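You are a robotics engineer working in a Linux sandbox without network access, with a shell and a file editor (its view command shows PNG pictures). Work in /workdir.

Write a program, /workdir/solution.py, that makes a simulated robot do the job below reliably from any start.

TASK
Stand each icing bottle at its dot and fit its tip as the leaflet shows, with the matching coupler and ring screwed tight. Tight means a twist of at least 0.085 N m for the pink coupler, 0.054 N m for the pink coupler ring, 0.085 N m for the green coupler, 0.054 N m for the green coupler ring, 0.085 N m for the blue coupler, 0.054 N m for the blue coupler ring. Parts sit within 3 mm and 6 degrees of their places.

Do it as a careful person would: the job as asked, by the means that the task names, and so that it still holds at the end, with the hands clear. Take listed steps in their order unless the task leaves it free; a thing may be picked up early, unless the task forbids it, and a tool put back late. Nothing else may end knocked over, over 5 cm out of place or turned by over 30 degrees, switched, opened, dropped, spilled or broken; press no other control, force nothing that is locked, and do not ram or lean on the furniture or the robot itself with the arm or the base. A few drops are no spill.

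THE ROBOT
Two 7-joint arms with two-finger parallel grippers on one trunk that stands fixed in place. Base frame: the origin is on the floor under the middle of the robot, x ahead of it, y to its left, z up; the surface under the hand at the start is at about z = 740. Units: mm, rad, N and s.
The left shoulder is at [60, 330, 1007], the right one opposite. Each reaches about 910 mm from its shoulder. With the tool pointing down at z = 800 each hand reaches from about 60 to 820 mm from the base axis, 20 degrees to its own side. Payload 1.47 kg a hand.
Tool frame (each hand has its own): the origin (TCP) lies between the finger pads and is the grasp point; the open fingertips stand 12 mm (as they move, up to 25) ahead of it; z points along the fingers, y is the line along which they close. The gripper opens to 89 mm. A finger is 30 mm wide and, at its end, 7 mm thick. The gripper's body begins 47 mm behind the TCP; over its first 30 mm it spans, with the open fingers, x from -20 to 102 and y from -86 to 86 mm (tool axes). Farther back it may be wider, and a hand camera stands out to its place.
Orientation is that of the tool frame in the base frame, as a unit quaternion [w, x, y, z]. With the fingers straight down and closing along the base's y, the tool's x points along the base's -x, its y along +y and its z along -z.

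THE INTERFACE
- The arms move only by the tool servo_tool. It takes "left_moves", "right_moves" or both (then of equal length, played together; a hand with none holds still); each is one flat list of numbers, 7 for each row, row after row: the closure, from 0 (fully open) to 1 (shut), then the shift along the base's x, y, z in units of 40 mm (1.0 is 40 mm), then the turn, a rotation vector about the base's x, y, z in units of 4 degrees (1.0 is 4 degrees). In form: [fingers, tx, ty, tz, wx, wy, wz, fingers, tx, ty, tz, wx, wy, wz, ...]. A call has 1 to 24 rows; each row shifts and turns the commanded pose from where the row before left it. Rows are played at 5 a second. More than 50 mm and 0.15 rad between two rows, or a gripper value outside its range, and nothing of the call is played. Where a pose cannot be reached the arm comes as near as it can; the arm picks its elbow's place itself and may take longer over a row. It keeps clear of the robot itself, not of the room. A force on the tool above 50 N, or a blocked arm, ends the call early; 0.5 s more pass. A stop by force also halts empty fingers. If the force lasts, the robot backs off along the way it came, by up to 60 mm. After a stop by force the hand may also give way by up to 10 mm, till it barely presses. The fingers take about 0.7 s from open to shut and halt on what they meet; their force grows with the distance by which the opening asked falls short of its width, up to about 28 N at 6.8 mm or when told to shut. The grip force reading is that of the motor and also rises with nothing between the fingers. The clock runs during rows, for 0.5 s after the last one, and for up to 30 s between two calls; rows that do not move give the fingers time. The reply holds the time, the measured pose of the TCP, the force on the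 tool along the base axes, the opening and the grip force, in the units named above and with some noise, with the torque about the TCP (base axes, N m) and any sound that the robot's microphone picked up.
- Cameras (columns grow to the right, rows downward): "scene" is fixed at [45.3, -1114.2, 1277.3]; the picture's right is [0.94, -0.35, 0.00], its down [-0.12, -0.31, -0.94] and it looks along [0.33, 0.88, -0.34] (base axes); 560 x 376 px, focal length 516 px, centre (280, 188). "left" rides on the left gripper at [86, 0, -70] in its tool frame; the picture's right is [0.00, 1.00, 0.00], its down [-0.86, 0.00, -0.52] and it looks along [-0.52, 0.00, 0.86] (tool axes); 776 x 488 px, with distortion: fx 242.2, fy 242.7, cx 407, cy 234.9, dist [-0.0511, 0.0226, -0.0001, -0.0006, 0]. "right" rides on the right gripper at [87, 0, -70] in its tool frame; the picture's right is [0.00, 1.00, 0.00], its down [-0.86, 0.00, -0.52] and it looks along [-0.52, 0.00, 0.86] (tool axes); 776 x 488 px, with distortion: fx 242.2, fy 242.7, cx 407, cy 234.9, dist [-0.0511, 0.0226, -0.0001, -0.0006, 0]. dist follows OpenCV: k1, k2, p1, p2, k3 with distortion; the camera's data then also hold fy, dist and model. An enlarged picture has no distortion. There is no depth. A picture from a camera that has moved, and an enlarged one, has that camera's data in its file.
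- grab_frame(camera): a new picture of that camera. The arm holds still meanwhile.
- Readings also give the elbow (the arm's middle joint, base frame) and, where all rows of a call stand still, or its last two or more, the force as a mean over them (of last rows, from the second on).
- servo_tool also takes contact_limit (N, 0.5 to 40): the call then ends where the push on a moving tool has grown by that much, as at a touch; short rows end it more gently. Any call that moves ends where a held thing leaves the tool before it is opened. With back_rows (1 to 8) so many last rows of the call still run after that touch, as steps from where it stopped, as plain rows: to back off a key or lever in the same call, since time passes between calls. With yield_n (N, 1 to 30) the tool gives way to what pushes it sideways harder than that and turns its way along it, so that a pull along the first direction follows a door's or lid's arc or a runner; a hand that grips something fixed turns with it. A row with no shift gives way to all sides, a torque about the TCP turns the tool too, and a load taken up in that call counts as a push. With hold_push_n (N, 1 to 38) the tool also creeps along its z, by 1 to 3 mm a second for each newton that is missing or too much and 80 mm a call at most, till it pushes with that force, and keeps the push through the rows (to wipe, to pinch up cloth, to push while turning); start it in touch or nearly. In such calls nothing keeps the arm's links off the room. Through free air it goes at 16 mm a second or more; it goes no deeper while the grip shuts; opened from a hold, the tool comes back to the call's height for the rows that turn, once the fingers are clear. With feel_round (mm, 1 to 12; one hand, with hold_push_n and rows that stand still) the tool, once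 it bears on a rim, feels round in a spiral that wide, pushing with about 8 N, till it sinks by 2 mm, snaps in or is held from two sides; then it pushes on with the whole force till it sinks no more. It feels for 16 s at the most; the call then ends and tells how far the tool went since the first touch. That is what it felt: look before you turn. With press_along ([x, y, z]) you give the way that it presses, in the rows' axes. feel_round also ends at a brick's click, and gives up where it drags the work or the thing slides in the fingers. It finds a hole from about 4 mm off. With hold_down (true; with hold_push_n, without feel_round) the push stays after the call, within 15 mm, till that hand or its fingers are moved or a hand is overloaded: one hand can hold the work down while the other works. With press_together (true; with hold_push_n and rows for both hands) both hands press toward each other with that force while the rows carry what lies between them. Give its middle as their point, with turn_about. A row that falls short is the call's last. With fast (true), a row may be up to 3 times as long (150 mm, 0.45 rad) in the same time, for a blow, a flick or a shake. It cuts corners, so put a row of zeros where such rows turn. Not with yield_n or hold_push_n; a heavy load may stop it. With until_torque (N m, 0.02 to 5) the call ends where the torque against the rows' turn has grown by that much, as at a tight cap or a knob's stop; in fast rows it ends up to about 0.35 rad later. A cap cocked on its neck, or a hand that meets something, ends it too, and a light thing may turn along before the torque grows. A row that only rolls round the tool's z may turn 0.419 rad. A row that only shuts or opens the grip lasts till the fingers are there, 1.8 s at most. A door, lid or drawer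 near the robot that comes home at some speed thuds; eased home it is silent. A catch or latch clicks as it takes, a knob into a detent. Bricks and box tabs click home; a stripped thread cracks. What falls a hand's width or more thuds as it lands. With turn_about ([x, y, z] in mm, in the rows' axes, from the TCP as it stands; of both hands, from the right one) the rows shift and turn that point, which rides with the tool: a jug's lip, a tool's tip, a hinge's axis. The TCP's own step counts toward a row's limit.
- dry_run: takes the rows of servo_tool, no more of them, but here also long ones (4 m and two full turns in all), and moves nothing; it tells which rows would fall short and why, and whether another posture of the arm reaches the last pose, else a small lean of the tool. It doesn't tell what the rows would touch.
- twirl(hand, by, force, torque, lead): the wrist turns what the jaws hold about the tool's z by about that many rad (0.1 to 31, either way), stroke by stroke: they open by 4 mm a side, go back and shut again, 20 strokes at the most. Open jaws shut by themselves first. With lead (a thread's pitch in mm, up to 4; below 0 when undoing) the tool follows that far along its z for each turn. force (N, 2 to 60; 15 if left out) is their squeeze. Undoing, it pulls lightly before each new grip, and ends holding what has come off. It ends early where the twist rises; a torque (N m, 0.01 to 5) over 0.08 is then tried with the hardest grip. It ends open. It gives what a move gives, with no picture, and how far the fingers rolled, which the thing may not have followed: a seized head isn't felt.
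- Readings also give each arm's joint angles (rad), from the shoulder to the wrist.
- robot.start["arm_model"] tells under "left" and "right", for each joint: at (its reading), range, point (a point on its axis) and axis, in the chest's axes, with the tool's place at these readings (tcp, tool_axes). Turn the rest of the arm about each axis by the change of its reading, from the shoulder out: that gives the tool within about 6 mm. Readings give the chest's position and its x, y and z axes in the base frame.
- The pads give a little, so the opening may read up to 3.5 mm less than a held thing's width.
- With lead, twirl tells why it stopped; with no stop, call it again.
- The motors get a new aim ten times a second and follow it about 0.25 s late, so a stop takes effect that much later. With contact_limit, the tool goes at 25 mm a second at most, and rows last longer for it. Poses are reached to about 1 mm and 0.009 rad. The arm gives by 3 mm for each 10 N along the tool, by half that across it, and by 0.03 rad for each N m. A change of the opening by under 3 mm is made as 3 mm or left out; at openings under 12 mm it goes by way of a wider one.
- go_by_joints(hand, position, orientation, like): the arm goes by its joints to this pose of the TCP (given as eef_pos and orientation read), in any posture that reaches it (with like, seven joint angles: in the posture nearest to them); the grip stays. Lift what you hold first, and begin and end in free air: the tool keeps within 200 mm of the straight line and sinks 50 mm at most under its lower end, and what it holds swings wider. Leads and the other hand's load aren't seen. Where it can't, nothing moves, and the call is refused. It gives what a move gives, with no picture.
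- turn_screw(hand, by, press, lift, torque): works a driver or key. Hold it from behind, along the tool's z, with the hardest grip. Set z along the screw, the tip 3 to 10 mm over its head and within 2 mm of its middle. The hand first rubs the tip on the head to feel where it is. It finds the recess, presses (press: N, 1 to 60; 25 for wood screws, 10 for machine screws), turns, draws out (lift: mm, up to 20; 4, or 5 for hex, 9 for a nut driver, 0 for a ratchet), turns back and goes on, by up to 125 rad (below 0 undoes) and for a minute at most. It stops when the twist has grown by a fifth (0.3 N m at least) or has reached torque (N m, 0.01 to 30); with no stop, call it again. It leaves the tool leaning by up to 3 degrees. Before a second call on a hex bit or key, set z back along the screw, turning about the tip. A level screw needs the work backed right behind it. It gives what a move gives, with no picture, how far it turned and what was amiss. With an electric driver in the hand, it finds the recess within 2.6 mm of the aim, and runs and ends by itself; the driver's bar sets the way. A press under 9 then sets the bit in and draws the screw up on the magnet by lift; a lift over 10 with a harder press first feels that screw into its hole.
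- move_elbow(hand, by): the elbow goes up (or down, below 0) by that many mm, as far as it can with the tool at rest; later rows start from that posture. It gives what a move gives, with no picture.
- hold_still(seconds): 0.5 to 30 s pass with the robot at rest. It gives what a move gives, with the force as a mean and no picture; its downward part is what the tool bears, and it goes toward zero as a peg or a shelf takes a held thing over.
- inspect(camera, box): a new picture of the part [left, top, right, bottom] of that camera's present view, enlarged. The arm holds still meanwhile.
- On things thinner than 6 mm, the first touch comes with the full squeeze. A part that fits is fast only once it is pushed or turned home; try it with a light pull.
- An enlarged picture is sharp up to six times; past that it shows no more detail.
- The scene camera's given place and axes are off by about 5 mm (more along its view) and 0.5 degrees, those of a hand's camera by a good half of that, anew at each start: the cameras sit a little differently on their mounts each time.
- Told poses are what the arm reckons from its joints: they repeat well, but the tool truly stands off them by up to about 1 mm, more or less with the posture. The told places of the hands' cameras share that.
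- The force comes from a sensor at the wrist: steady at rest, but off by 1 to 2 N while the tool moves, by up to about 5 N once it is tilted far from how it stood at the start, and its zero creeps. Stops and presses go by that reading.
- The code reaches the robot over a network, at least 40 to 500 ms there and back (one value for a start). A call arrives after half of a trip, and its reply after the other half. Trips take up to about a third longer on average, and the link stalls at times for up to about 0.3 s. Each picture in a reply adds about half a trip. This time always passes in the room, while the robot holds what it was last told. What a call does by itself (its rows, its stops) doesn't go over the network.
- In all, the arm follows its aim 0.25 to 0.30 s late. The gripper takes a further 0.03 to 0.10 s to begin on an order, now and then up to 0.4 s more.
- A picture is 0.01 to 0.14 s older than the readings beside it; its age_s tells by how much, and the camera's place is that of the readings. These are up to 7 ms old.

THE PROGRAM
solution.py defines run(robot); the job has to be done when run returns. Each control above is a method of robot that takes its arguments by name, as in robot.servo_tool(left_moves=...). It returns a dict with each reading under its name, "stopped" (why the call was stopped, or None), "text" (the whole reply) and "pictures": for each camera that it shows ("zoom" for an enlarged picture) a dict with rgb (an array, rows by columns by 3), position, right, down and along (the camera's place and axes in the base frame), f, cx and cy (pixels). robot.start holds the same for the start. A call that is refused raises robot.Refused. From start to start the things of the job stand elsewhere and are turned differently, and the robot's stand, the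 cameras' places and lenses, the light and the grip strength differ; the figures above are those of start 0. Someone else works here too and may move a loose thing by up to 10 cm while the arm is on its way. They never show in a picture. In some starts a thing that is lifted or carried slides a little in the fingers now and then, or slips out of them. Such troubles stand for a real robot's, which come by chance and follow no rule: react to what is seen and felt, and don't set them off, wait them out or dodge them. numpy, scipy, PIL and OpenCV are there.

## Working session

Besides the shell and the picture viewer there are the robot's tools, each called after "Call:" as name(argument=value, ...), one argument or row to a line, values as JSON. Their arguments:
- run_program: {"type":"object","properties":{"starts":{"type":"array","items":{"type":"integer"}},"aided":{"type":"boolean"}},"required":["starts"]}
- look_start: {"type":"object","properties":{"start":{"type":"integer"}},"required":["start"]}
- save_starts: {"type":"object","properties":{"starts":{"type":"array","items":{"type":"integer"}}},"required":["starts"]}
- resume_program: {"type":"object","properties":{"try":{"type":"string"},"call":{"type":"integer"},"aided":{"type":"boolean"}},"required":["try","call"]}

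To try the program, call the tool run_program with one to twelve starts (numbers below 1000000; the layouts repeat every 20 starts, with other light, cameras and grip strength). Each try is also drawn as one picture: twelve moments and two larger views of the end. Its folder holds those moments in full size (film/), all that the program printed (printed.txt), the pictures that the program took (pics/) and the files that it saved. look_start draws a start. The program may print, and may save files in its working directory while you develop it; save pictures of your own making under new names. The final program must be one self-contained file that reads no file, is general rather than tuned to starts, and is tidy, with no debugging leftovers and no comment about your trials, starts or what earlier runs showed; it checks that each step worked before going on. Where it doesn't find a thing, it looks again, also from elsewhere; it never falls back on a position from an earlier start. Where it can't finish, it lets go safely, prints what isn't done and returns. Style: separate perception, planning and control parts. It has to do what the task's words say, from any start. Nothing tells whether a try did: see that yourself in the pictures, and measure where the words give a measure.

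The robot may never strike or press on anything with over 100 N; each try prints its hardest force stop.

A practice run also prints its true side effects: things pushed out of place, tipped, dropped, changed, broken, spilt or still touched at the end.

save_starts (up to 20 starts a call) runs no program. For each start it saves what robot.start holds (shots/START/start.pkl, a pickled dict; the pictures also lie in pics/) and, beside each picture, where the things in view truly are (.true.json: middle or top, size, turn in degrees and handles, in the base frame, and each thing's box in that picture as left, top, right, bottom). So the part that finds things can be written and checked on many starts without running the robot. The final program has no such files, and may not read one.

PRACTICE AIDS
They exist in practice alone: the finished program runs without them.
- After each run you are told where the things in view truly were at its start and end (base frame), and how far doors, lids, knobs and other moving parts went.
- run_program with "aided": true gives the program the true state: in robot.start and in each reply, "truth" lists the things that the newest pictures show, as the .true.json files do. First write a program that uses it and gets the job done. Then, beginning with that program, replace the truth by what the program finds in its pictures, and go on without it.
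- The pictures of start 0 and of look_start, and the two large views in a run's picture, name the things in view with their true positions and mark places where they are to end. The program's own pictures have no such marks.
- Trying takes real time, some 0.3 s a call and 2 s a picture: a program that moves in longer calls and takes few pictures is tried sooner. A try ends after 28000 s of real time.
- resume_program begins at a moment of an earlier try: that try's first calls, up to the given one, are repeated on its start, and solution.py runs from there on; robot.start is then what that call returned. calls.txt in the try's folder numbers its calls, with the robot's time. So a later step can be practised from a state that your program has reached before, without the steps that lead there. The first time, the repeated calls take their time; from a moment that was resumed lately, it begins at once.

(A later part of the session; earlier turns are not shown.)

```bash
cd /workdir; cat src/00_head.py src/10_geometry.py src/20_models.py
```

```text
"""Stand three icing bottles at their dots and fit each with its coupler, tip and ring.

The file has five parts: geometry, models of the things, perception, planning and control,
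followed by the job that ties them together. Lengths are in mm, angles in rad.
"""
import itertools
import math
from dataclasses import dataclass, replace

import cv2
import numpy as np
from scipy.optimize import least_squares
from scipy.spatial import cKDTree
from scipy.spatial.transform import Rotation

TABLE = 740.0
UP = np.array([0.0, 0.0, 1.0])
COLOURS = ("pink", "green", "blue")
LEAFLET_TIPS = {"pink": "gold", "green": "copper", "blue": "steel"}
LEAFLET_STEPS = ("bottle", "coupler", "tip", "ring")


class Trouble(Exception):
    """A step did not work out; the job looks again and makes a new attempt."""


# ======================================================================================
# Geometry
# ======================================================================================

def rotation(vector):
    return cv2.Rodrigues(np.asarray(vector, float))[0]


def rotation_vector(matrix):
    return Rotation.from_matrix(matrix).as_rotvec()


def wrapped(angle, period=2 * math.pi):
    return (angle + period / 2) % period - period / 2


def bearing(vector):
    return math.atan2(vector[1], vector[0])


def flat_distance(a, b):
    return math.hypot(a[0] - b[0], a[1] - b[1])


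def margin_round(points, margin):
    """The points with a margin on all four sides."""
    return np.concatenate([points + [x, y, 0] for x in (-margin, margin) for y in (-margin, margin)])


class Pose:
    """A rigid placement: the origin and the axes (as columns) of one frame in another."""

    def __init__(self, origin=(0, 0, 0), axes=np.eye(3)):
        self.origin = np.array(origin, float)
        self.axes = np.array(axes, float)

    @classmethod
    def upright(cls, origin, yaw=0.0):
        return cls(origin, rotation([0, 0, yaw]))

    def __matmul__(self, other):
        return Pose(self.outward(other.origin), self.axes @ other.axes)

    def inverse(self):
        return Pose(-self.origin @ self.axes, self.axes.T)

    def outward(self, points):
        return np.asarray(points, float) @ self.axes.T + self.origin

    def inward(self, points):
        return (np.asarray(points, float) - self.origin) @ self.axes

    def shifted(self, by):
        return Pose(self.origin + by, self.axes)

    @property
    def yaw(self):
        return bearing(self.axes[:, 0])

    @property
    def lean(self):
        return math.acos(np.clip(self.axes[2, 2], -1, 1))


@dataclass(frozen=True)
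class Stance:
    """A pose of a hand whose fingers close along a level line.

    `heading` is the direction of the camera's side of the hand. It is not wrapped, so it also
    says which way the wrist has rolled. `tilt` leans the fingers toward the heading.
    """
    point: np.ndarray
    heading: float
    tilt: float = 0.0

    @property
    def pose(self):
        axes = rotation([0, 0, self.heading]) @ rotation([0, -self.tilt, 0])
        return Pose(self.point, axes * [1, -1, -1])

    @property
    def height(self):
        return self.point[2]

    def shifted(self, by):
        return replace(self, point=self.point + by)

    def at_height(self, z):
        return replace(self, point=np.array([self.point[0], self.point[1], z]))

    def steps_to(self, goal, shift, turn):
        """Evenly spaced stances up to and including the goal."""
        way, roll, lean = goal.point - self.point, goal.heading - self.heading, goal.tilt - self.tilt
        count = max(1, math.ceil(max(np.linalg.norm(way) / shift, math.hypot(roll, lean) / turn)))
        return [Stance(self.point + way * share, self.heading + roll * share, self.tilt + lean * share)
                for share in np.arange(1, count + 1) / count]


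# ======================================================================================
# Models of the parts, the stand and the hand
# ======================================================================================

def outline_of(corners, spacing):
    """Middles and spans of short pieces along a closed polygon."""
    middles, spans = [], []
    for start, end in zip(corners, np.roll(corners, -1, 0)):
        count = math.ceil(np.linalg.norm(end - start) / spacing)
        middles += [start + (end - start) * (i + 0.5) / count for i in range(count)]
        spans += [(end - start) / count] * count
    return np.array(middles), np.array(spans)


class Solid:
    """A body made by sweeping a profile round its own z axis; z = 0 is its foot.

    A profile row is (height, half width, corner radius, edge, paint). A corner radius of None
    makes the section round. The edge at that row is SHARP (always seen), SMOOTH (seen as an
    outline) or RAGGED (of no use), and `paint` is the look of the surface up to the next row.
    The rows run up the outside and then down the bore. `crown` is a closed line of points along a
    toothed rim, and `period` the turn after which the body looks the same again.
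    """
    RAGGED, SMOOTH, SHARP = range(3)

    def __init__(self, rows, period=0.0, crown=None):
        self.period = period
        self._crown = np.zeros((2, 0, 3)) if crown is None else outline_of(crown, 1.0)
        rows = [(z, half, half if corner is None else corner, edge, paint) for z, half, corner, edge, paint in rows]
        self.height = max(row[0] for row in rows)
        self.radius = max(row[1] for row in rows)
        self.square = any(row[1] != row[2] for row in rows)
        top = next(i for i, row in enumerate(rows) if row[0] == self.height)
        self._outside = np.array([row[:3] for row in rows[:top + 1]], float).T
        self._bore = np.array([row[:2] for row in rows[:top:-1]], float).T
        self._build_mesh(self._divided(rows, self.height / 20 + 1.5))

    def _divided(self, rows, longest):
        divided = []
        for row, following in zip(rows, rows[1:] + rows[:1]):
            start, end = np.array(row[:3], float), np.array(following[:3], float)
            count = math.ceil(np.linalg.norm((end - start)[:2]) / longest) if row[4] else 1
            divided += [(*(start + (end - start) * i / count), self.SMOOTH if i else row[3], row[4])
                        for i in range(count)]
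        return divided

    def _section(self):
        """Corner offsets and outward directions of the vertices of one section."""
        if not self.square:
            angles = np.arange(48) * math.pi / 24
            return np.zeros((48, 2)), np.column_stack([np.cos(angles), np.sin(angles)])
        quarter = [(1 + 1j, np.exp(1j * a)) for a in np.linspace(0, math.pi / 2, 9)]
        quarter += [(x + 1j, 1j) for x in np.linspace(1, -1, 10)[1:-1]]
        whole = np.concatenate([np.array(quarter) * 1j ** k for k in range(4)])
        return [np.column_stack([column.real, column.imag]) for column in whole.T]

    def _build_mesh(self, rows):
        z, half, corner, edge, paint = (np.array(column) for column in zip(*rows))
        offsets, directions = self._section()
        flat = (half - corner + 1e-3)[:, None, None] * offsets + corner[:, None, None] * directions
        here = np.dstack([flat, np.repeat(z[:, None], len(offsets), 1)])
        beside, above = np.roll(here, -1, 1), np.roll(here, -1, 0)
        across = np.roll(beside, -1, 0)
        self._middles = ((here + beside + above + across) / 4).reshape(-1, 3)
        self._areas = np.cross(across - here, above - beside).reshape(-1, 3) / 2
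        self._paints = np.repeat(paint, len(offsets))
        faces = np.arange(len(self._middles)).reshape(here.shape[:2])
        self._edge_middles = np.concatenate([here + beside, here + above]).reshape(-1, 3) / 2
        self._edge_spans = np.concatenate([beside - here, above - here]).reshape(-1, 3)
        self._edge_faces = np.array([np.tile(faces.ravel(), 2),
                                     np.concatenate([np.roll(faces, 1, 0), np.roll(faces, 1, 1)]).ravel()])
        self._edge_kinds = np.concatenate([np.repeat(edge, len(offsets)),
                                           np.where(self._paints == "", self.RAGGED, self.SMOOTH)])
        self._edge_kinds[np.abs(self._edge_spans).sum(1) < 0.05] = self.RAGGED
        self.skin = here[:int(np.argmax(z)) + 1, ::3].reshape(-1, 3)

    def contains(self, points):
        z = points[..., 2]
        half, corner = (np.interp(z, self._outside[0], row) for row in self._outside[1:])
        beyond = np.maximum(np.abs(points[..., :2]) - (half - corner)[..., None], 0)
        within = np.hypot(beyond[..., 0], beyond[..., 1]) < corner - 0.15
        filled = np.hypot(points[..., 0], points[..., 1]) > np.interp(z, *self._bore) + 0.1
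        return within & filled & (z > 0.1) & (z < self.height - 0.1)

    def hides(self, points, eye):
        """Which of the points, given in the body's frame, the body hides from the eye."""
        middle, size = UP * self.height / 2, math.hypot(self.radius, self.height / 2) + 2
        rays = eye - points
        rays /= np.linalg.norm(rays, axis=1, keepdims=True)
        nearest = np.sum((middle - points) * rays, axis=1)
        near = np.linalg.norm(points + rays * nearest[:, None] - middle, axis=1) < size
        first, last = np.maximum(nearest[near] - size, 0.5), np.maximum(nearest[near] + size, 0.5)
        depths = first[:, None] + (last - first)[:, None] * np.linspace(0, 1, 28) ** 1.6
        hidden = np.zeros(len(points), bool)
        hidden[near] = self.contains(points[near, None] + rays[near, None] * depths[..., None]).any(1)
        return hidden

    def _facing(self, eye):
        rays = eye - self._middles
        return np.sum(rays * self._areas, axis=1) / (np.linalg.norm(rays, axis=1) + 1e-9)

    def edges(self, eye):
        """Middles and spans of the outline and of the sharp edges that face the eye."""
        front = (self._facing(eye) > 0)[self._edge_faces]
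        outline = (front[0] != front[1]) & (self._edge_kinds != self.RAGGED)
        shown = outline | (front[0] & (self._edge_kinds == self.SHARP))
        return np.concatenate([[self._edge_middles[shown], self._edge_spans[shown]], self._crown], axis=1)

    def spins(self, step):
        """Turns about its own axis, `step` degrees apart, that make it look different."""
        return np.arange(0, self.period + 1e-3 - math.radians(step), math.radians(step)) if self.period else [0.0]

    def faces(self, eye):
        """Points and paints spread evenly over the painted surface that faces the eye."""
        total = np.cumsum(np.maximum(self._facing(eye), 0) * ~np.isin(self._paints, ("", "mirror")))
        chosen = np.searchsorted(total, (np.arange(120) * 0.618034) % 1 * total[-1] + 1e-9)
        return self._middles[chosen], self._paints[chosen]


def bottle_solid(paint):
    sharp, smooth, ragged = Solid.SHARP, Solid.SMOOTH, Solid.RAGGED
    return Solid([(0, 19.3, 5.6, smooth, paint), (2.7, 22, 8.3, smooth, paint), (65.3, 22, 8.3, sharp, "white"),
                  (72.5, 22, 8.3, smooth, "white"), (74.6, 21, 8.3, smooth, "white"), (80, 13.5, None, smooth, "white"),
                  (92, 13.5, None, smooth, "white"), (94, 12.7, None, sharp, "white"), (94, 11, None, sharp, ""),
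                  (81, 11, None, ragged, paint), (80.9, 0, None, ragged, ""), (0, 0, None, ragged, "")],
                 period=math.pi / 2)


def coupler_solid(paint):
    sharp, smooth, ragged = Solid.SHARP, Solid.SMOOTH, Solid.RAGGED
    return Solid([(0, 17.7, None, smooth, paint), (14.8, 17.7, None, smooth, paint), (16, 17.1, None, smooth, paint),
                  (16.01, 9.8, None, ragged, paint), (25, 9.7, None, smooth, paint), (25.01, 7.4, None, ragged, paint),
                  (35, 5.8, None, sharp, paint), (35, 4.4, None, sharp, ""), (13, 4.4, None, ragged, ""),
                  (12.9, 13.7, None, ragged, ""), (0, 13.7, None, sharp, paint)])


def ring_solid(paint):
    sharp, smooth, ragged = Solid.SHARP, Solid.SMOOTH, Solid.RAGGED
    return Solid([(0, 14.2, None, smooth, paint), (1, 14.8, None, smooth, paint), (11.8, 14.8, None, smooth, paint),
                  (13, 14.2, None, sharp, paint), (13, 9.6, None, sharp, ""), (10, 9.6, None, ragged, ""),
                  (9.9, 10.8, None, ragged, ""), (0, 10.8, None, sharp, paint)])


def tip_solid(paint):
    sharp, smooth, ragged = Solid.SHARP, Solid.SMOOTH, Solid.RAGGED
    flange = [(0, 10.5, None, smooth, paint), (1.2, 10.5, None, smooth, paint)]
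    bore = [(25, 0, None, ragged, ""), (2, 0, None, ragged, ""), (0, 8.6, None, sharp, paint)]
    if paint == "steel":
        return Solid([*flange, (1.21, 9.15, None, smooth, "mirror"), (11, 9.15, None, smooth, "mirror"),
                      (34, 2.8, None, sharp, "mirror"), (34, 2.2, None, sharp, ""), *bore])
    angles = np.arange(48) * math.pi / 24
    if paint == "gold":   # the star has six teeth, the leaf two points
        period, top, z = math.pi / 3, 5.3, 34 - 48 / math.pi * np.abs(wrapped(angles, math.pi / 3))
    else:
        period, top, z = math.pi, 4.6, 34 - 9 * np.abs(np.sin(angles))
    radius, notch = np.interp(z, [11, 34], [8.95, top - 0.2]), np.interp(26, [11, 34], [9.15, top])
    return Solid([*flange, (1.21, 9.15, None, ragged, paint), (11, 9.15, None, smooth, paint),
                  (26, notch, None, ragged, ""), (34, top, None, ragged, ""), (34, top, None, ragged, ""),
                  (25.1, notch, None, ragged, ""), *bore],
                 period, np.column_stack([radius * np.cos(angles), radius * np.sin(angles), z]))


@dataclass(frozen=True)
class Kind:
    """What the job needs to know about one kind of part."""
    solid: object       # makes its Solid from a paint
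    seat: float         # height of its foot above the pocket's floor when it is home
    entry: float        # the same when it rests loose on its thread
    approach: float     # height above the pocket's floor of what it has to pass first
    width: float        # between the fingers
    grip: float         # height on the part at which the fingertips take it
    lying: tuple        # the leans at which it can lie on a table
    touch: float = 3.0  # N with which it is set down
    pitch: float = 0.0  # of its thread
    twist: float = 0.0  # N m with which it is tightened


KINDS = {
    "bottle": Kind(bottle_solid, seat=0, entry=0, approach=30, width=44, grip=45, lying=(90,), touch=8),
    "coupler": Kind(coupler_solid, seat=82, entry=90, approach=94, width=36, grip=3, lying=(90, 121),
                    touch=4, pitch=4, twist=0.2),
    "tip": Kind(tip_solid, seat=107, entry=107, approach=117, width=18, grip=3, lying=(100,)),
    "ring": Kind(ring_solid, seat=99, entry=105, approach=141, width=30, grip=2, lying=(90, 180),
                 pitch=3, twist=0.14),
}


class Part:
    """One loose part, with where it was last seen."""

    def __init__(self, step, colour):
        self.step, self.colour, self.kind = step, colour, KINDS[step]
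        self.paint = LEAFLET_TIPS[colour] if step == "tip" else colour
        self.name = f"{self.paint} {step}"
        self.solid = self.kind.solid(self.paint)
        self.pose = None       # where it was last seen
        self.lost = False      # it is no longer there
        self.mounted = False   # on its place in the stand, though perhaps not tight yet
        self.done = False
        self.attempts = 0

    @property
    def middle(self):
        return self.pose.outward(UP * self.solid.height / 2)

    @property
    def skin(self):
        return self.pose.outward(self.solid.skin)

    def resting(self, place, yaw, lean=0.0):
        """Its pose with its middle over `place`, a point of the surface that it rests on."""
        axes = rotation([0, 0, yaw]) @ rotation([0, lean, 0])
        middle = axes[:, 2] * self.solid.height / 2
        return Pose(place - np.array([middle[0], middle[1], np.min(self.solid.skin @ axes[2])]), axes)


class StandBody:
    """The block with three square pockets in a row and a coloured dot beside each."""
    HALF = np.array([130.0, 50.0])
    TOP, RIM, FLOOR, PITCH = 36.0, 34.8, 6.0, 85.0
    POCKET_Y, POCKET_HALF, DOT_Y, DOT_RADIUS = 10.0, 22.6, -33.0, 9.0

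    def __init__(self, colours):
        self.places = dict(zip(colours, (-self.PITCH, 0.0, self.PITCH)))
        square = np.array([[1, 1, 0], [-1, 1, 0], [-1, -1, 0], [1, -1, 0]])
        circle = np.array([[math.cos(a), math.sin(a), 0] for a in np.arange(24) * math.pi / 12])
        shapes = [square * [*self.HALF, 0] + UP * self.RIM]
        for x in self.places.values():
            shapes += [square * self.POCKET_HALF + [x, self.POCKET_Y, self.RIM],
                       circle * self.DOT_RADIUS + [x, self.DOT_Y, self.TOP]]
        self._edges = [np.concatenate(column) for column in zip(*(outline_of(shape, 6) for shape in shapes))]
        self._dots = np.concatenate([circle[::3] * 5 + [x, self.DOT_Y, self.TOP] for x in self.places.values()])
        self._paints = np.repeat(list(self.places), 8)
        self.skin = np.array([[x, y, z] for x in np.linspace(-130, 130, 27) for y in np.linspace(-50, 50, 11)
                              for z in (0, 18, 36) if z == 36 or abs(x) == 130 or abs(y) == 50], float)

    def pocket(self, colour):
        return np.array([self.places[colour], self.POCKET_Y, self.FLOOR])

    def hides(self, points, eye):
        share = (self.TOP - points[:, 2:]) / (eye[2] - points[:, 2:])
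        x, y = (points + (eye - points) * share)[:, :2].T
        on_block = (np.abs(x) < self.HALF[0]) & (np.abs(y) < self.HALF[1])
        in_pocket = np.maximum(np.abs(wrapped(x, self.PITCH)), np.abs(y - self.POCKET_Y)) < self.POCKET_HALF
        return (points[:, 2] < self.RIM - 1) & on_block & ~in_pocket

    def edges(self, eye):
        return self._edges

    def faces(self, eye):
        return self._dots, self._paints


def fingertip_reach(width):
    """How far the fingertips stand ahead of the TCP; they swing on 55 mm links."""
    return math.sqrt(55 ** 2 - (width / 2 - 9) ** 2) - 30.04


def hand_boxes(width):
    """The hand as boxes (low corner, high corner) in the tool frame."""
    tip, inner = fingertip_reach(width), width / 2
    finger = [((-16, inner, tip - 12), (16, inner + 7, tip)),
              ((-16, inner, tip - 32), (16, inner + 13, tip - 12)),
              ((-16, inner, tip - 50), (16, inner + 30, tip - 32)),
              ((-16, inner + 4, tip - 75), (16, inner + 42, tip - 50))]
    mirrored = [((lo[0], -hi[1], lo[2]), (hi[0], -lo[1], hi[2])) for lo, hi in finger]
    body = [((-20, -60, -77), (36, 60, -47)), ((-38, -62, -150), (38, 62, -77)),
            ((-62, -18, -135), (-38, 18, -90)), ((-48, -48, -300), (48, 48, -150))]
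    camera = [((66, -22, -108), (118, 22, -56)), ((38, -22, -140), (100, 22, -100))]
    return np.array(finger + mirrored + body + camera, float)
```

```bash
cd /workdir; cat src/30_views.py src/32_fit.py
```

```text
# ======================================================================================
# Perception: pictures, camera calibration and the fitting of models to pictures
# ======================================================================================

WOOD_CHROMA = np.array([0.24, 0.44], np.float32)


def ramp(value, low, high):
    return np.clip((value - low) / (high - low), 0, 1)


PAINTS = {  # how much a pixel looks like each paint, from log(R/G), log(G/B) and brightness
    "pink": lambda a, b, light: ramp(a, 0.3, 0.45) * ramp(a - b, 0.25, 0.5),
    "green": lambda a, b, light: ramp(-a, 0.0, 0.2) * ramp(b, 0.25, 0.45),
    "blue": lambda a, b, light: ramp(-a - b, 0.05, 0.3) * ramp(-b, -0.15, 0.0) * ramp(-a, -0.05, 0.05),
    "gold": lambda a, b, light: ramp(b, 0.66, 0.9) * ramp(a, 0.15, 0.28) * ramp(0.2 * b - a, -0.36, -0.28),
    "copper": lambda a, b, light: ramp(a - 0.2 * b, 0.29, 0.38) * ramp(b - a, -0.15, 0.0),
    "white": lambda a, b, light: ramp(-np.abs(b - 0.05), -0.3, -0.2) * ramp(-np.abs(a - 0.05), -0.25, -0.15),
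    "wood": lambda a, b, light: ramp(-np.abs(a - 0.27), -0.25, -0.2) * ramp(b, 0.2, 0.26) * ramp(light, 3.6, 3.8),
}


def camera_pose(picture):
    u, _, vt = np.linalg.svd(np.column_stack([picture["right"], picture["down"], picture["along"]]))
    return Pose(picture["position"], u @ vt)


class Camera:
    """A hand camera: its told mount, the correction to that mount, and its colour cast."""

    def __init__(self, picture, hand):
        self.mount = hand.inverse() @ camera_pose(picture)
        self.correction = Pose()
        self.cast = np.zeros(2, np.float32)
        self.size = np.array(picture["rgb"].shape[1::-1])
        self.focal = np.array([picture["f"], picture["fy"]])
        self.centre = np.array([picture["cx"], picture["cy"]]) - 0.5
        self.distortion = np.array(picture["dist"], float)
        self.matrix = np.array([[self.focal[0], 0, self.centre[0]], [0, self.focal[1], self.centre[1]], [0, 0, 1]])
        self.straighten = cv2.initUndistortRectifyMap(self.matrix, self.distortion, None, self.matrix,
                                                      tuple(self.size), cv2.CV_32FC1)

    def box_around(self, hand, points):
        """The part of the picture, taken from this pose of the hand, that holds the points."""
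        local = (hand @ self.mount @ self.correction).inward(points)
        local[:, 2] = np.maximum(local[:, 2], 20)
        pixels = cv2.projectPoints(local, np.zeros(3), np.zeros(3), self.matrix, self.distortion)[0][:, 0]
        half = self.size / 2 * np.clip(np.max(np.ptp(pixels, axis=0) / self.size), 1 / 5, 0.98)
        middle = np.clip((pixels.min(0) + pixels.max(0)) / 2, half + 1, self.size - half - 1)
        return [int(v) for v in (*(middle - half), *(middle + half))]


class View:
    """One picture of a hand camera, as a pinhole picture with a known pose."""

    def __init__(self, picture, camera, tcp, width):
        self.camera = camera
        self.hand = Pose(tcp, camera_pose(picture).axes @ camera.mount.axes.T)
        self.told = self.hand @ camera.mount
        self.focal = np.array([picture["f"], picture.get("fy", picture["f"])])
        self.centre = np.array([picture["cx"], picture["cy"]]) - 0.5
        self.rgb = picture["rgb"]
        if "dist" in picture:
            self.rgb = cv2.remap(self.rgb, *camera.straighten, cv2.INTER_CUBIC, borderMode=cv2.BORDER_REPLICATE)
        self.size = np.array(self.rgb.shape[1::-1])
        self._fingers = hand_boxes(width)[:10]
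        self._cache = {}

    @property
    def pose(self):
        return self.told @ self.camera.correction

    def project(self, points):
        local = self.pose.inward(points)
        return local[..., :2] / np.maximum(local[..., 2:], 1e-3) * self.focal + self.centre

    def rays(self, pixels):
        flat = (pixels - self.centre) / self.focal
        return np.concatenate([flat, np.ones_like(flat[..., :1])], -1)

    def pixels_per_mm(self, point):
        return self.focal[0] / max(self.pose.inward(point)[2], 20)

    def sample(self, image, points):
        pixels = np.clip(self.project(points), -10, 5000).astype(np.float32)
        return cv2.remap(image, pixels, None, cv2.INTER_LINEAR)

    def behind_hand(self, points):
        eye = self.hand.inward(self.pose.origin)
        rays = (self.hand.inward(points) - eye)[:, None, None]
        crossings = (self._fingers - eye) / np.where(np.abs(rays) < 1e-6, 1e-6, rays)
        enter, leave = crossings.min(2).max(2), crossings.max(2).min(2)
        return ((enter < np.minimum(leave, 1)) & (leave > 0)).any(1)

    def shows(self, points, things):
        """Which points are in the picture and hidden neither by the hand nor by the things."""
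        pixels = self.project(points)
        shown = np.all((pixels > 3) & (pixels < self.size - 4), axis=1) & ~self.behind_hand(points)
        for body, pose in things:
            if shown.any():
                shown[shown] = ~body.hides(pose.inward(points[shown]), pose.inward(self.pose.origin))
        return shown

    def _cached(self, key, make):
        if key not in self._cache:
            self._cache[key] = make()
        return self._cache[key]

    def clear(self):
        """A mask of the pixels that the hand does not cover."""
        def make():
            pixels = np.stack(np.meshgrid(*(np.arange(3, n, 6.0) for n in self.size)), -1)
            covered = self.behind_hand(self.pose.outward(self.rays(pixels).reshape(-1, 3) * 500))
            covered = cv2.dilate(covered.reshape(pixels.shape[:2]).astype(np.float32), np.ones((3, 3)))
            return 1 - cv2.resize(covered, tuple(self.size), interpolation=cv2.INTER_NEAREST)
        return self._cached("clear", make)

    def channels(self, blur):
        """Log(R/G), log(G/B) and log brightness, smoothed by `blur` pixels."""
        red, green, blue = cv2.split(np.log(cv2.GaussianBlur(self.rgb.astype(np.float32), (0, 0), blur) + 6))
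        return red - green - self.camera.cast[0], green - blue - self.camera.cast[1], (red + green + blue) / 3

    def paint(self, name):
        """How much each pixel looks like the paint, from 0 to 1."""
        def make():
            return self._steel() if name == "steel" else PAINTS[name](*self.channels(0.8))
        return self._cached(name, lambda: make() * self.clear())

    def _steel(self):
        """Steel mirrors the table; only its level faces show, as narrow patches greyer than the wood."""
        scale = self.focal[0] / (self.pose.origin[2] - TABLE)
        a, b, _ = self.channels(max(0.7, 0.4 * scale))
        around = cv2.morphologyEx(b, cv2.MORPH_CLOSE, np.ones((2 * round(7 * scale) + 1,) * 2))
        neutral = cv2.erode(ramp(-np.abs(a - 0.17), -0.3, -0.2), np.ones((5, 5)))
        return ramp(around - b, 0.06, 0.2) * ramp(around, 0.25, 0.35) * ramp(-around, -0.9, -0.75) * neutral

    def contrast(self, blur):
        """The products (xx, xy, yy) of the gradients, scaled so that any clear edge peaks near 1."""
        def make():
            tensor = 0
            for channel, weight in zip(self.channels(blur), (1.5, 1.0, 0.7)):
                dx, dy = (cv2.Scharr(channel, -1, *order, scale=weight * blur / 12.8) for order in ((1, 0), (0, 1)))
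                tensor = tensor + cv2.merge([dx * dx, dx * dy, dy * dy])
            strongest = cv2.dilate(tensor[..., 0] + tensor[..., 2], np.ones((2 * round(blur * 1.2) + 1,) * 2))
            return tensor / (strongest + 0.08 ** 2)[..., None]
        return self._cached(blur, make)


def level_colours(camera, views):
    """Set the camera's colour cast so that the table top has its usual colour."""
    camera.cast = np.zeros(2, np.float32)
    chroma = []
    for view in views:
        a, b, light = (channel[::4, ::4] for channel in view.channels(1.0))
        wooden = (a > 0.05) & (a < 0.6) & (b > 0.24) & (b < 1) & (light > 4) & (view.clear()[::4, ::4] > 0)
        chroma.append(np.column_stack([a[wooden], b[wooden]]))
    camera.cast = (np.median(np.concatenate(chroma), axis=0) - WOOD_CHROMA).astype(np.float32)


def level_grid(low, high, spacing, z):
    x, y = np.meshgrid(np.arange(low[0], high[0], spacing), np.arange(low[1], high[1], spacing), indexing="ij")
    return np.dstack([x, y, np.full(x.shape, z)])


def grain_matches(views, reach):
    """Patches of the table's grain found in two views: the views, both rays and a weight matrix."""
    middle = np.mean([view.pose.origin for view in views], axis=0)
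    grid = level_grid(middle - 420, middle + 420, 1.0, TABLE)
    half, margin, tops = 22, 60, []
    for view in views:
        grain = view.sample(view.channels(0.6)[2], grid)
        steep = np.linalg.norm(grid - view.pose.origin, axis=2) < 1.7 * (view.pose.origin[2] - TABLE)
        usable = ((view.sample(view.paint("wood"), grid) > 0.3) & steep).astype(np.uint8)
        tops.append((cv2.GaussianBlur(grain, (0, 0), 1.0) - cv2.GaussianBlur(grain, (0, 0), 5),
                     cv2.erode(cv2.medianBlur(usable, 5), np.ones((57, 57)), borderValue=0)))
    matches = []
    for (i, (first, first_usable)), (j, (second, second_usable)) in itertools.combinations(enumerate(tops), 2):
        cells = np.argwhere((first_usable & second_usable)[margin:-margin:30, margin:-margin:30]) * 30 + margin
        for x, y in cells:
            wide = half + reach
            scores = cv2.matchTemplate(second[x - wide:x + wide + 1, y - wide:y + wide + 1],
                                       first[x - half:x + half + 1, y - half:y + half + 1], cv2.TM_CCOEFF_NORMED)
            _, best, _, (v, u) = cv2.minMaxLoc(scores)
            if best < 0.6 or min(u, v) == 0 or max(u, v) == 2 * reach:
                continue
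            s = scores[u - 1:u + 2, v - 1:v + 2].astype(float)
            twist = (s[2, 0] + s[0, 2] - s[2, 2] - s[0, 0]) / 4
            curve = np.array([[2 * s[1, 1] - s[0, 1] - s[2, 1], twist], [twist, 2 * s[1, 1] - s[1, 0] - s[1, 2]]])
            if np.linalg.eigvalsh(curve)[0] < 1e-3:
                continue
            shift = np.linalg.solve(curve, [(s[2, 1] - s[0, 1]) / 2, (s[1, 2] - s[1, 0]) / 2]) + [u - reach, v - reach]
            matches.append((i, j, views[i].rays(views[i].project(grid[x, y])),
                            views[j].rays(views[j].project(grid[x, y] + [*shift, 0])),
                            np.linalg.cholesky(curve / (1.02 - best)).T))
    return matches


def calibrate(camera, views):
    """Correct the camera's mount so that all views agree on the grain of the table top."""
    told_axes = np.array([view.told.axes for view in views])
    told_origins = np.array([view.told.origin for view in views])
    scale = np.concatenate([[5] * 3, [0.01] * 3, np.tile([0.15] * 3 + [0.0006] * 3, len(views))])
    unknowns = np.zeros(len(scale))

    def misfit(values, first, second, first_rays, second_rays, weights):
        mount, play = (values * scale)[:6], (values * scale)[6:].reshape(-1, 6)
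        axes = Rotation.from_rotvec(play[:, 3:]).as_matrix() @ told_axes @ rotation(mount[3:])
        origins = told_origins + told_axes @ mount[:3] + play[:, :3]

        def on_table(index, rays):
            rays = np.einsum("nij,nj->ni", axes[index], rays)
            return origins[index, :2] + rays[:, :2] * (TABLE - origins[index, 2:]) / rays[:, 2:]

        gaps = np.einsum("nij,nj->ni", weights, on_table(first, first_rays) - on_table(second, second_rays)) / 0.15
        return np.concatenate([0.5 * (np.sign(gaps) * np.sqrt(np.log1p(gaps ** 2))).ravel(), values])

    for reach in (16, 4):
        matches = grain_matches(views, reach)
        if len(matches) < 20:
            return False
        columns = [np.array(column) for column in zip(*matches)]
        unknowns = least_squares(misfit, unknowns, args=columns, max_nfev=40).x
        camera.correction = Pose(unknowns[:3] * scale[:3], rotation(unknowns[3:6] * scale[3:6]))
    return True


@dataclass
class Match:
    """A body laid over pictures, with the shares of its edges and of its paint that they bear out."""
    pose: Pose
    edges: float = 0.0
    paint: float = 0.0
    seen: float = 0.0

    @property
    def score(self):
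        return self.edges + self.paint


def edge_probes(view, body, pose, others):
    """The body's visible edge points with their normals and lengths in the picture."""
    middles, spans = body.edges(pose.inward(view.pose.origin))
    middles, spans = pose.outward(middles), spans @ pose.axes.T
    shown = view.shows(middles, [(body, pose), *others])
    middles, spans = middles[shown], spans[shown]
    along = view.project(middles + spans / 2) - view.project(middles - spans / 2)
    lengths = np.linalg.norm(along, axis=1) + 1e-9
    return middles, along[:, ::-1] * [1, -1] / lengths[:, None], lengths


def edge_strength(tensors, normals):
    x, y = normals[..., 0], normals[..., 1]
    return tensors[..., 0] * x * x + 2 * tensors[..., 1] * x * y + tensors[..., 2] * y * y


def blur_for(pixels):
    return 0.8 * 2 ** int(np.clip(round(math.log2(pixels / 0.8)), 0, 3))


def best_shift(views, body, pose, shifts, coarseness, others):
    """Try the body at each shift from the pose and return the best match."""
    edges, paint, length, area, seen = np.zeros(len(shifts)), np.zeros(len(shifts)), 1e-9, 1e-9, 0.0
    for view in views:
        points, paints = body.faces(pose.inward(view.pose.origin))
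        points = pose.outward(points)
        shown = view.shows(points, [(body, pose), *others])
        if shown.mean() < 0.15:
            continue
        scale = view.pixels_per_mm(pose.origin)
        for name in set(paints[shown]):
            paint += scale * view.sample(view.paint(name), points[shown & (paints == name)] + shifts[:, None]).sum(1)
        area += scale * shown.sum()
        seen += shown.mean()
        points, normals, lengths = edge_probes(view, body, pose, others)
        if len(points):
            tensors = view.sample(view.contrast(blur_for(coarseness * scale)), points + shifts[:, None])
            edges += edge_strength(tensors, normals) @ lengths
            length += lengths.sum()
    best = int(np.argmax(edges / length + paint / area))
    return Match(pose.shifted(shifts[best]), edges[best] / length, paint[best] / area, seen)


def sweep(views, body, poses, axes, reach, others=()):
    """The best match among the poses, each shifted by up to `reach` along the given axes."""
    step = max(reach) / 6
    spans = [np.arange(-round(r / step), round(r / step) + 1) * step for r in reach]
    shifts = np.array(list(itertools.product(*spans))) @ axes.T
    return max((best_shift(views, body, pose, shifts, 0.6 * step, others) for pose in poses), key=lambda m: m.score)


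def edge_gaps(view, points, normals, reach):
    """How far (pixels, along the normals) the nearest clear edges lie from the points, and their strength."""
    blur = blur_for(reach / 4)
    steps = np.linspace(-reach - 2 * blur, reach + 2 * blur, 33)
    pixels = view.project(points)[:, None] + normals[:, None] * steps[:, None]
    tensors = cv2.remap(view.contrast(blur), pixels.astype(np.float32), None, cv2.INTER_CUBIC)
    strength = edge_strength(tensors, normals[:, None])
    before, here, after = strength[:, :-2], strength[:, 1:-1], strength[:, 2:]
    peaks = np.where((here > before) & (here >= after), here, 0) * np.exp(-(steps[1:-1] / (reach + blur)) ** 2)
    best = (np.arange(len(points)), np.argmax(peaks, axis=1))
    between = (after - before)[best] / np.maximum(2 * (2 * here - before - after)[best], 1e-6)
    return steps[1:-1][best[1]] + np.clip(between, -0.5, 0.5) * (steps[1] - steps[0]), peaks[best]


def refine(views, body, pose, frame, spread, others=(), reach=2.0):
    """Pull the body's edges onto those of the pictures.

    The body moves along and about the axes of `frame`; `spread` says for each of these six
    motions how far it may be expected to go.
    """
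    spread, motion, start = np.array(spread, float), np.zeros(6), pose
    for window in reach * np.array([1, 0.8, 0.6, 0.4, 0.3, 0.2]):
        normal, pull = np.eye(6), -motion
        for view in views:
            points, normals, lengths = edge_probes(view, body, pose, others)
            if len(points) < 5:
                continue
            scale = view.pixels_per_mm(pose.origin)
            tolerance = max(window * scale, 1.2)
            gaps, strength = edge_gaps(view, points, normals, tolerance)
            ways = np.concatenate([np.broadcast_to(frame.axes.T[:, None], (3, len(points), 3)),
                                   np.cross(frame.axes.T[:, None], points - frame.origin)])
            slopes = np.sum((view.project(points + ways * 1e-3) - view.project(points)) * normals, -1).T * 1e3 * spread
            weights = strength / (1 + (2 * gaps / tolerance) ** 2) * lengths / (6 * scale * (0.3 + 0.1 * scale) ** 2)
            normal += slopes.T @ (slopes * weights[:, None])
            pull = pull + slopes.T @ (gaps * weights)
        motion = motion + np.linalg.solve(normal, pull)
        pose = frame @ Pose(motion[:3] * spread[:3], rotation(motion[3:] * spread[3:])) @ frame.inverse() @ start
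    return best_shift(views, body, pose, np.zeros((1, 3)), 0.3, others)
```

```bash
cd /workdir; cat src/34_search.py src/36_scene.py
```

```text
TABLE_LOW, TABLE_HIGH = (130.0, -780.0), (1030.0, 780.0)


def paint_shares(views, paint, grid):
    """For each point of the grid, the share of the views of it that show the paint there."""
    total, weight = 0, 0.05
    for view in views:
        rays = view.pose.origin - grid
        steepness = np.maximum(rays[..., 2] / np.linalg.norm(rays, axis=2), 0) ** 2
        total = total + steepness * view.sample(view.paint(paint), grid)
        weight = weight + steepness * view.sample(view.clear(), grid)
    return total / weight


def peaks_of(response, floor):
    cells = np.argwhere((response == cv2.dilate(response, np.ones((9, 9)))) & (response > floor))
    return sorted(map(tuple, cells), key=lambda cell: -response[cell])


def sightings(views, paint, heights, size, centre, radius):
    """The places near `centre`, best first, where the views show a patch of this paint and size."""
    low, high = np.maximum(centre[:2] - radius - 40, TABLE_LOW), np.minimum(centre[:2] + radius + 40, TABLE_HIGH)
    if np.any(high - low < 30):
        return []
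    grids = [level_grid(low, high, 3.0, TABLE + height) for height in heights]
    share = np.mean([paint_shares(views, paint, grid) for grid in grids], axis=0)
    core, around = (cv2.GaussianBlur(share, (0, 0), size / 3.0 * k) for k in (0.7, 2.0))
    places = [grids[0][cell][:2] for cell in peaks_of(core - 0.8 * around, 0.01)]
    return [place for place in places if flat_distance(place, centre) < radius]


def find_stand(views):
    """The stand's body and pose, from three dots of different colours in a row; None if it is not seen."""
    dots = {colour: sightings(views, colour, [StandBody.TOP], 7, np.zeros(2), 1000)[:6] for colour in COLOURS}
    found = []
    for colours in itertools.permutations(COLOURS):
        for first, middle, last in itertools.product(*(dots[colour] for colour in colours)):
            in_row = flat_distance(first + last, 2 * middle) < 14
            if in_row and abs(flat_distance(first, last) - 2 * StandBody.PITCH) < 10:
                body = StandBody(colours)
                row = Pose.upright([*(first + middle + last) / 3, TABLE], bearing(last - first))
                pose = row @ Pose([0, -StandBody.DOT_Y, 0])
                match = refine(views, body, pose, pose, [4, 4, 0, 0, 0, 0.04], reach=4)
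                if match.edges > 0.35 and match.paint > 0.6:
                    found.append((match.score, body, match.pose))
    return max(found, key=lambda entry: entry[0])[1:] if found else None


def match_resting(views, part, place, others, fallen):
    """The best match for a part that stands near `place`, or, if it may have `fallen`, lies there."""
    families = [[part.resting(place, yaw) for yaw in part.solid.spins(15)]]
    for lean in part.kind.lying if fallen else ():
        yaws = np.radians(np.arange(0, 360, 15)) if lean < 180 else [0.0]
        families.append([part.resting(place, yaw, math.radians(lean)) for yaw in yaws])
    reach = 8 + part.solid.height / 8
    views = sorted((view for view in views if view.shows(place[None] + UP * 10, ())[0]),
                   key=lambda view: np.linalg.norm(view.pose.origin - place))[:4]
    matches = []
    for poses in families:
        rough = sweep(views, part.solid, poses, np.eye(3), (reach, reach, 0), others)
        matches.append(settle_match(views, part, rough.pose, others, reach / 5))
    return max(matches, key=lambda match: match.score)


def settle_match(views, part, pose, others, reach):
    """Refine the pose of a part that rests on a level surface."""
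    turns = part.solid.period > 0 or 0.5 < pose.lean < 2.6
    pivot = Pose(pose.outward(UP * part.solid.height / 2))
    return refine(views, part.solid, pose, pivot, [4, 4, 0, 0, 0, 0.15 * turns], others, reach)


def spun(part, pose):
    """The pose, and for a tip with teeth also those that differ from it only by their position."""
    return [pose] if part.solid.square else [pose @ Pose.upright((0, 0, 0), spin) for spin in part.solid.spins(10)]


def match_near(view, part, pose, others, reach):
    """The match for a resting part that is expected within `reach` of the pose."""
    rough = sweep([view], part.solid, spun(part, pose), np.eye(3), (reach, reach, 0), others)
    return settle_match([view], part, rough.pose, others, max(reach / 5, 1.2))


def match_gripped(view, part, pose, others):
    """The match for a resting part on which the fingers have closed, bringing it to their middle."""
    across = view.hand.axes[:, 1]
    spot = pose.outward(UP * (part.kind.grip + 6))
    pose = pose.shifted(across * ((view.hand.origin - spot) @ across))
    frame = Pose.upright(spot, bearing(across) + math.pi / 2)
    rough = sweep([view], part.solid, spun(part, pose), frame.axes, (5, 0, 0), others)
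    turns = part.solid.period > 0 or 0.5 < pose.lean < 2.6
    return refine([view], part.solid, rough.pose, frame, [3, 0.1, 0, 0, 0, 0.1 * turns], others, 1.2)


def match_held(view, part, pose, others):
    """The match for a part that may have slid or swung between the fingers."""
    pinch = Pose(view.hand.outward([0, 0, fingertip_reach(part.kind.width) - 8]), view.hand.axes)
    stayed = refine([view], part.solid, pose, pinch, [0.3, 0.1, 0.3, 0, 0.005, 0], others, 1.2)
    swings = [pinch @ Pose(axes=rotation([0, angle, 0])) @ pinch.inverse() @ pose for angle in np.arange(-3, 4) * 0.08]
    rough = sweep([view], part.solid, swings, view.hand.axes, (7, 0, 7), others)
    slid = refine([view], part.solid, rough.pose, pinch, [3, 0.1, 3, 0, 0.08, 0], others, 1.5)
    return slid if slid.edges > stayed.edges + 0.12 else stayed


def match_seated(view, part, seat, others):
    """The match for a part on its place in the stand, which may stand higher than its seat."""
    rough = sweep([view], part.solid, spun(part, seat.shifted(UP * 4)), np.eye(3), (0, 0, 8), others)
    return refine([view], part.solid, rough.pose, rough.pose, [0.5, 0.5, 3, 0, 0, 0.1 * bool(part.solid.period)], others, 2.0)


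def convincing(part, match):
    return match.seen > 0.3 and match.edges > 0.3 and match.paint > (0.25 if part.paint == "steel" else 0.4)


def find_part(views, part, scene, centre, radius, fallen=False):
    """Search the views for a loose part within `radius` of `centre`; None if it is not seen."""
    others = scene.things(without=part)
    heights = {"bottle": (15, 40), "coupler": (8, 20), "ring": (8,), "tip": (5, 15)}[part.step]
    places = sightings(views, part.paint, (1,) if part.paint == "steel" else heights, part.solid.radius, centre, radius)
    places = [place for place in places if not scene.taken(place, part)][:6 if part.paint == "steel" else 3]
    matches = [match_resting(views, part, scene.surface_at(place), others, fallen) for place in places]
    matches = [match for match in matches if convincing(part, match)]
    return max(matches, key=lambda match: match.score, default=None)


@dataclass(frozen=True)
class Berth:
    """Where a part is to be set down."""
    point: np.ndarray      # for the middle of its foot
    yaw: float = None      # of a square opening
    lead_in: float = 0.0   # how far above the point its foot first has to fit round or into something
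    home: bool = False     # its place in the stand, not a stop on the way


class Scene:
    """What is known of the table, the stand and the parts."""
    CELL = 10.0

    def __init__(self):
        self.parts = [Part(step, colour) for step in LEAFLET_STEPS for colour in COLOURS]
        self.stand = self.stand_pose = None
        self.fixtures = np.zeros((0, 3))
        self.bare = np.zeros((0, 3))
        self.wall = TABLE_HIGH[1]

    def placed(self, without=None):
        """The parts whose places are known."""
        return [part for part in self.parts if part is not without and part.pose is not None and not part.lost]

    def things(self, without=None):
        """The bodies whose places are known, with their poses."""
        return [(part.solid, part.pose) for part in self.placed(without)] + [(self.stand, self.stand_pose)]

    def below(self, part):
        """The parts that have to be in place before this one, from the bottle up."""
        return [other for other in self.parts[:self.parts.index(part)] if other.colour == part.colour]

    def seat(self, part):
        """The pose that the part is to end in."""
        return self.stand_pose @ Pose(self.stand.pocket(part.colour) + UP * part.kind.seat)

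    def berth(self, part):
        kind = part.kind
        return Berth(self.seat(part).origin + UP * (kind.entry - kind.seat),
                     self.stand_pose.yaw if part.solid.square else None, kind.approach - kind.entry, True)

    def move_stand(self, pose):
        for part in self.parts:
            if part.mounted:
                part.pose = pose @ self.stand_pose.inverse() @ part.pose
        self.stand_pose = pose

    def on_stand(self, place, margin=0.0):
        return np.all(np.abs(self.stand_pose.inward([*place[:2], TABLE])[:2]) < StandBody.HALF + margin)

    def surface_at(self, place):
        return np.array([place[0], place[1], TABLE + (StandBody.TOP if self.on_stand(place) else 0)])

    def taken(self, place, by):
        """Whether another part or one of the stand's dots is known to be at the place."""
        dot = self.stand_pose.outward([self.stand.places[by.colour], StandBody.DOT_Y, 0])
        return flat_distance(place, dot) < 6 or any(
            flat_distance(place, part.middle) < part.solid.radius + 4 for part in self.placed(without=by))

    def review(self, view):
        """Follow the stand and the loose parts in this view, in case someone has moved them."""
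        others = self.things()[:-1]
        match = refine([view], self.stand, self.stand_pose, self.stand_pose, [2, 2, 0, 0, 0, 0.02], others, 3)
        if match.seen > 0.6 and (match.edges < 0.35 or match.paint < 0.5):
            found = find_stand([view])
            if found:
                self.move_stand(found[1])
        for part in self.placed():
            if part.mounted or flat_distance(part.middle, view.hand.origin) > 250:
                continue
            match = match_near(view, part, part.pose, self.things(without=part), 5)
            if not convincing(part, match):
                match = find_part([view], part, self, part.middle, 130)
                if match:
                    part.pose = match.pose

    def map_table(self, views):
        """Find the bare table, and take whatever else stands on it or behind it as a fixture."""
        grid = level_grid(TABLE_LOW, TABLE_HIGH, self.CELL, TABLE)
        wood = np.max([view.sample(view.paint("wood"), grid) for view in views], axis=0) > 0.5
        wood = cv2.morphologyEx(wood.astype(np.uint8), cv2.MORPH_OPEN, np.ones((3, 3)))
        _, labels, stats, _ = cv2.connectedComponentsWithStats(wood, connectivity=4)
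        table = (labels == 1 + np.argmax(stats[1:, cv2.CC_STAT_AREA])).astype(np.uint8)
        for body, pose in self.things():
            cells = (pose.outward(body.skin)[:, 1::-1] - TABLE_LOW[::-1]) / self.CELL
            footprint = cv2.fillConvexPoly(np.zeros_like(table), cv2.convexHull(np.round(cells).astype(np.int32)), 1)
            table |= cv2.dilate(footprint, np.ones((3, 3)))
        table = cv2.morphologyEx(table, cv2.MORPH_CLOSE, np.ones((5, 5)))
        self.bare = grid[cv2.erode(table, np.ones((11, 11)), borderValue=0) > 0]
        front = TABLE_LOW[0] + self.CELL * np.argmax(table.sum(1) > 0.5 * table.sum(1).max())
        self.wall = TABLE_HIGH[1] - self.CELL * np.argmax(table.sum(0)[::-1] > 0.4 * table.sum(0).max())
        # Things such as the leaflet lean back from their foot. Small patches only lie hidden behind a bottle.
        blocked = (table == 0) & (grid[..., 0] > front + 60) & (grid[..., 1] < self.wall)
        blocked = cv2.morphologyEx(blocked.astype(np.uint8), cv2.MORPH_OPEN, np.ones((7, 7))) > 0
        depth = cv2.distanceTransform(1 - table, cv2.DIST_L2, 5) * self.CELL
        leaning = blocked & (depth < 200)
        slope = grid[leaning] + UP * np.minimum(2 * depth[leaning], 270)[:, None]
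        wall = [[x, self.wall, z] for x in np.arange(0, 1000, 20) for z in TABLE + np.arange(0, 500, 20)]
        self.fixtures = np.concatenate([slope, wall])
```

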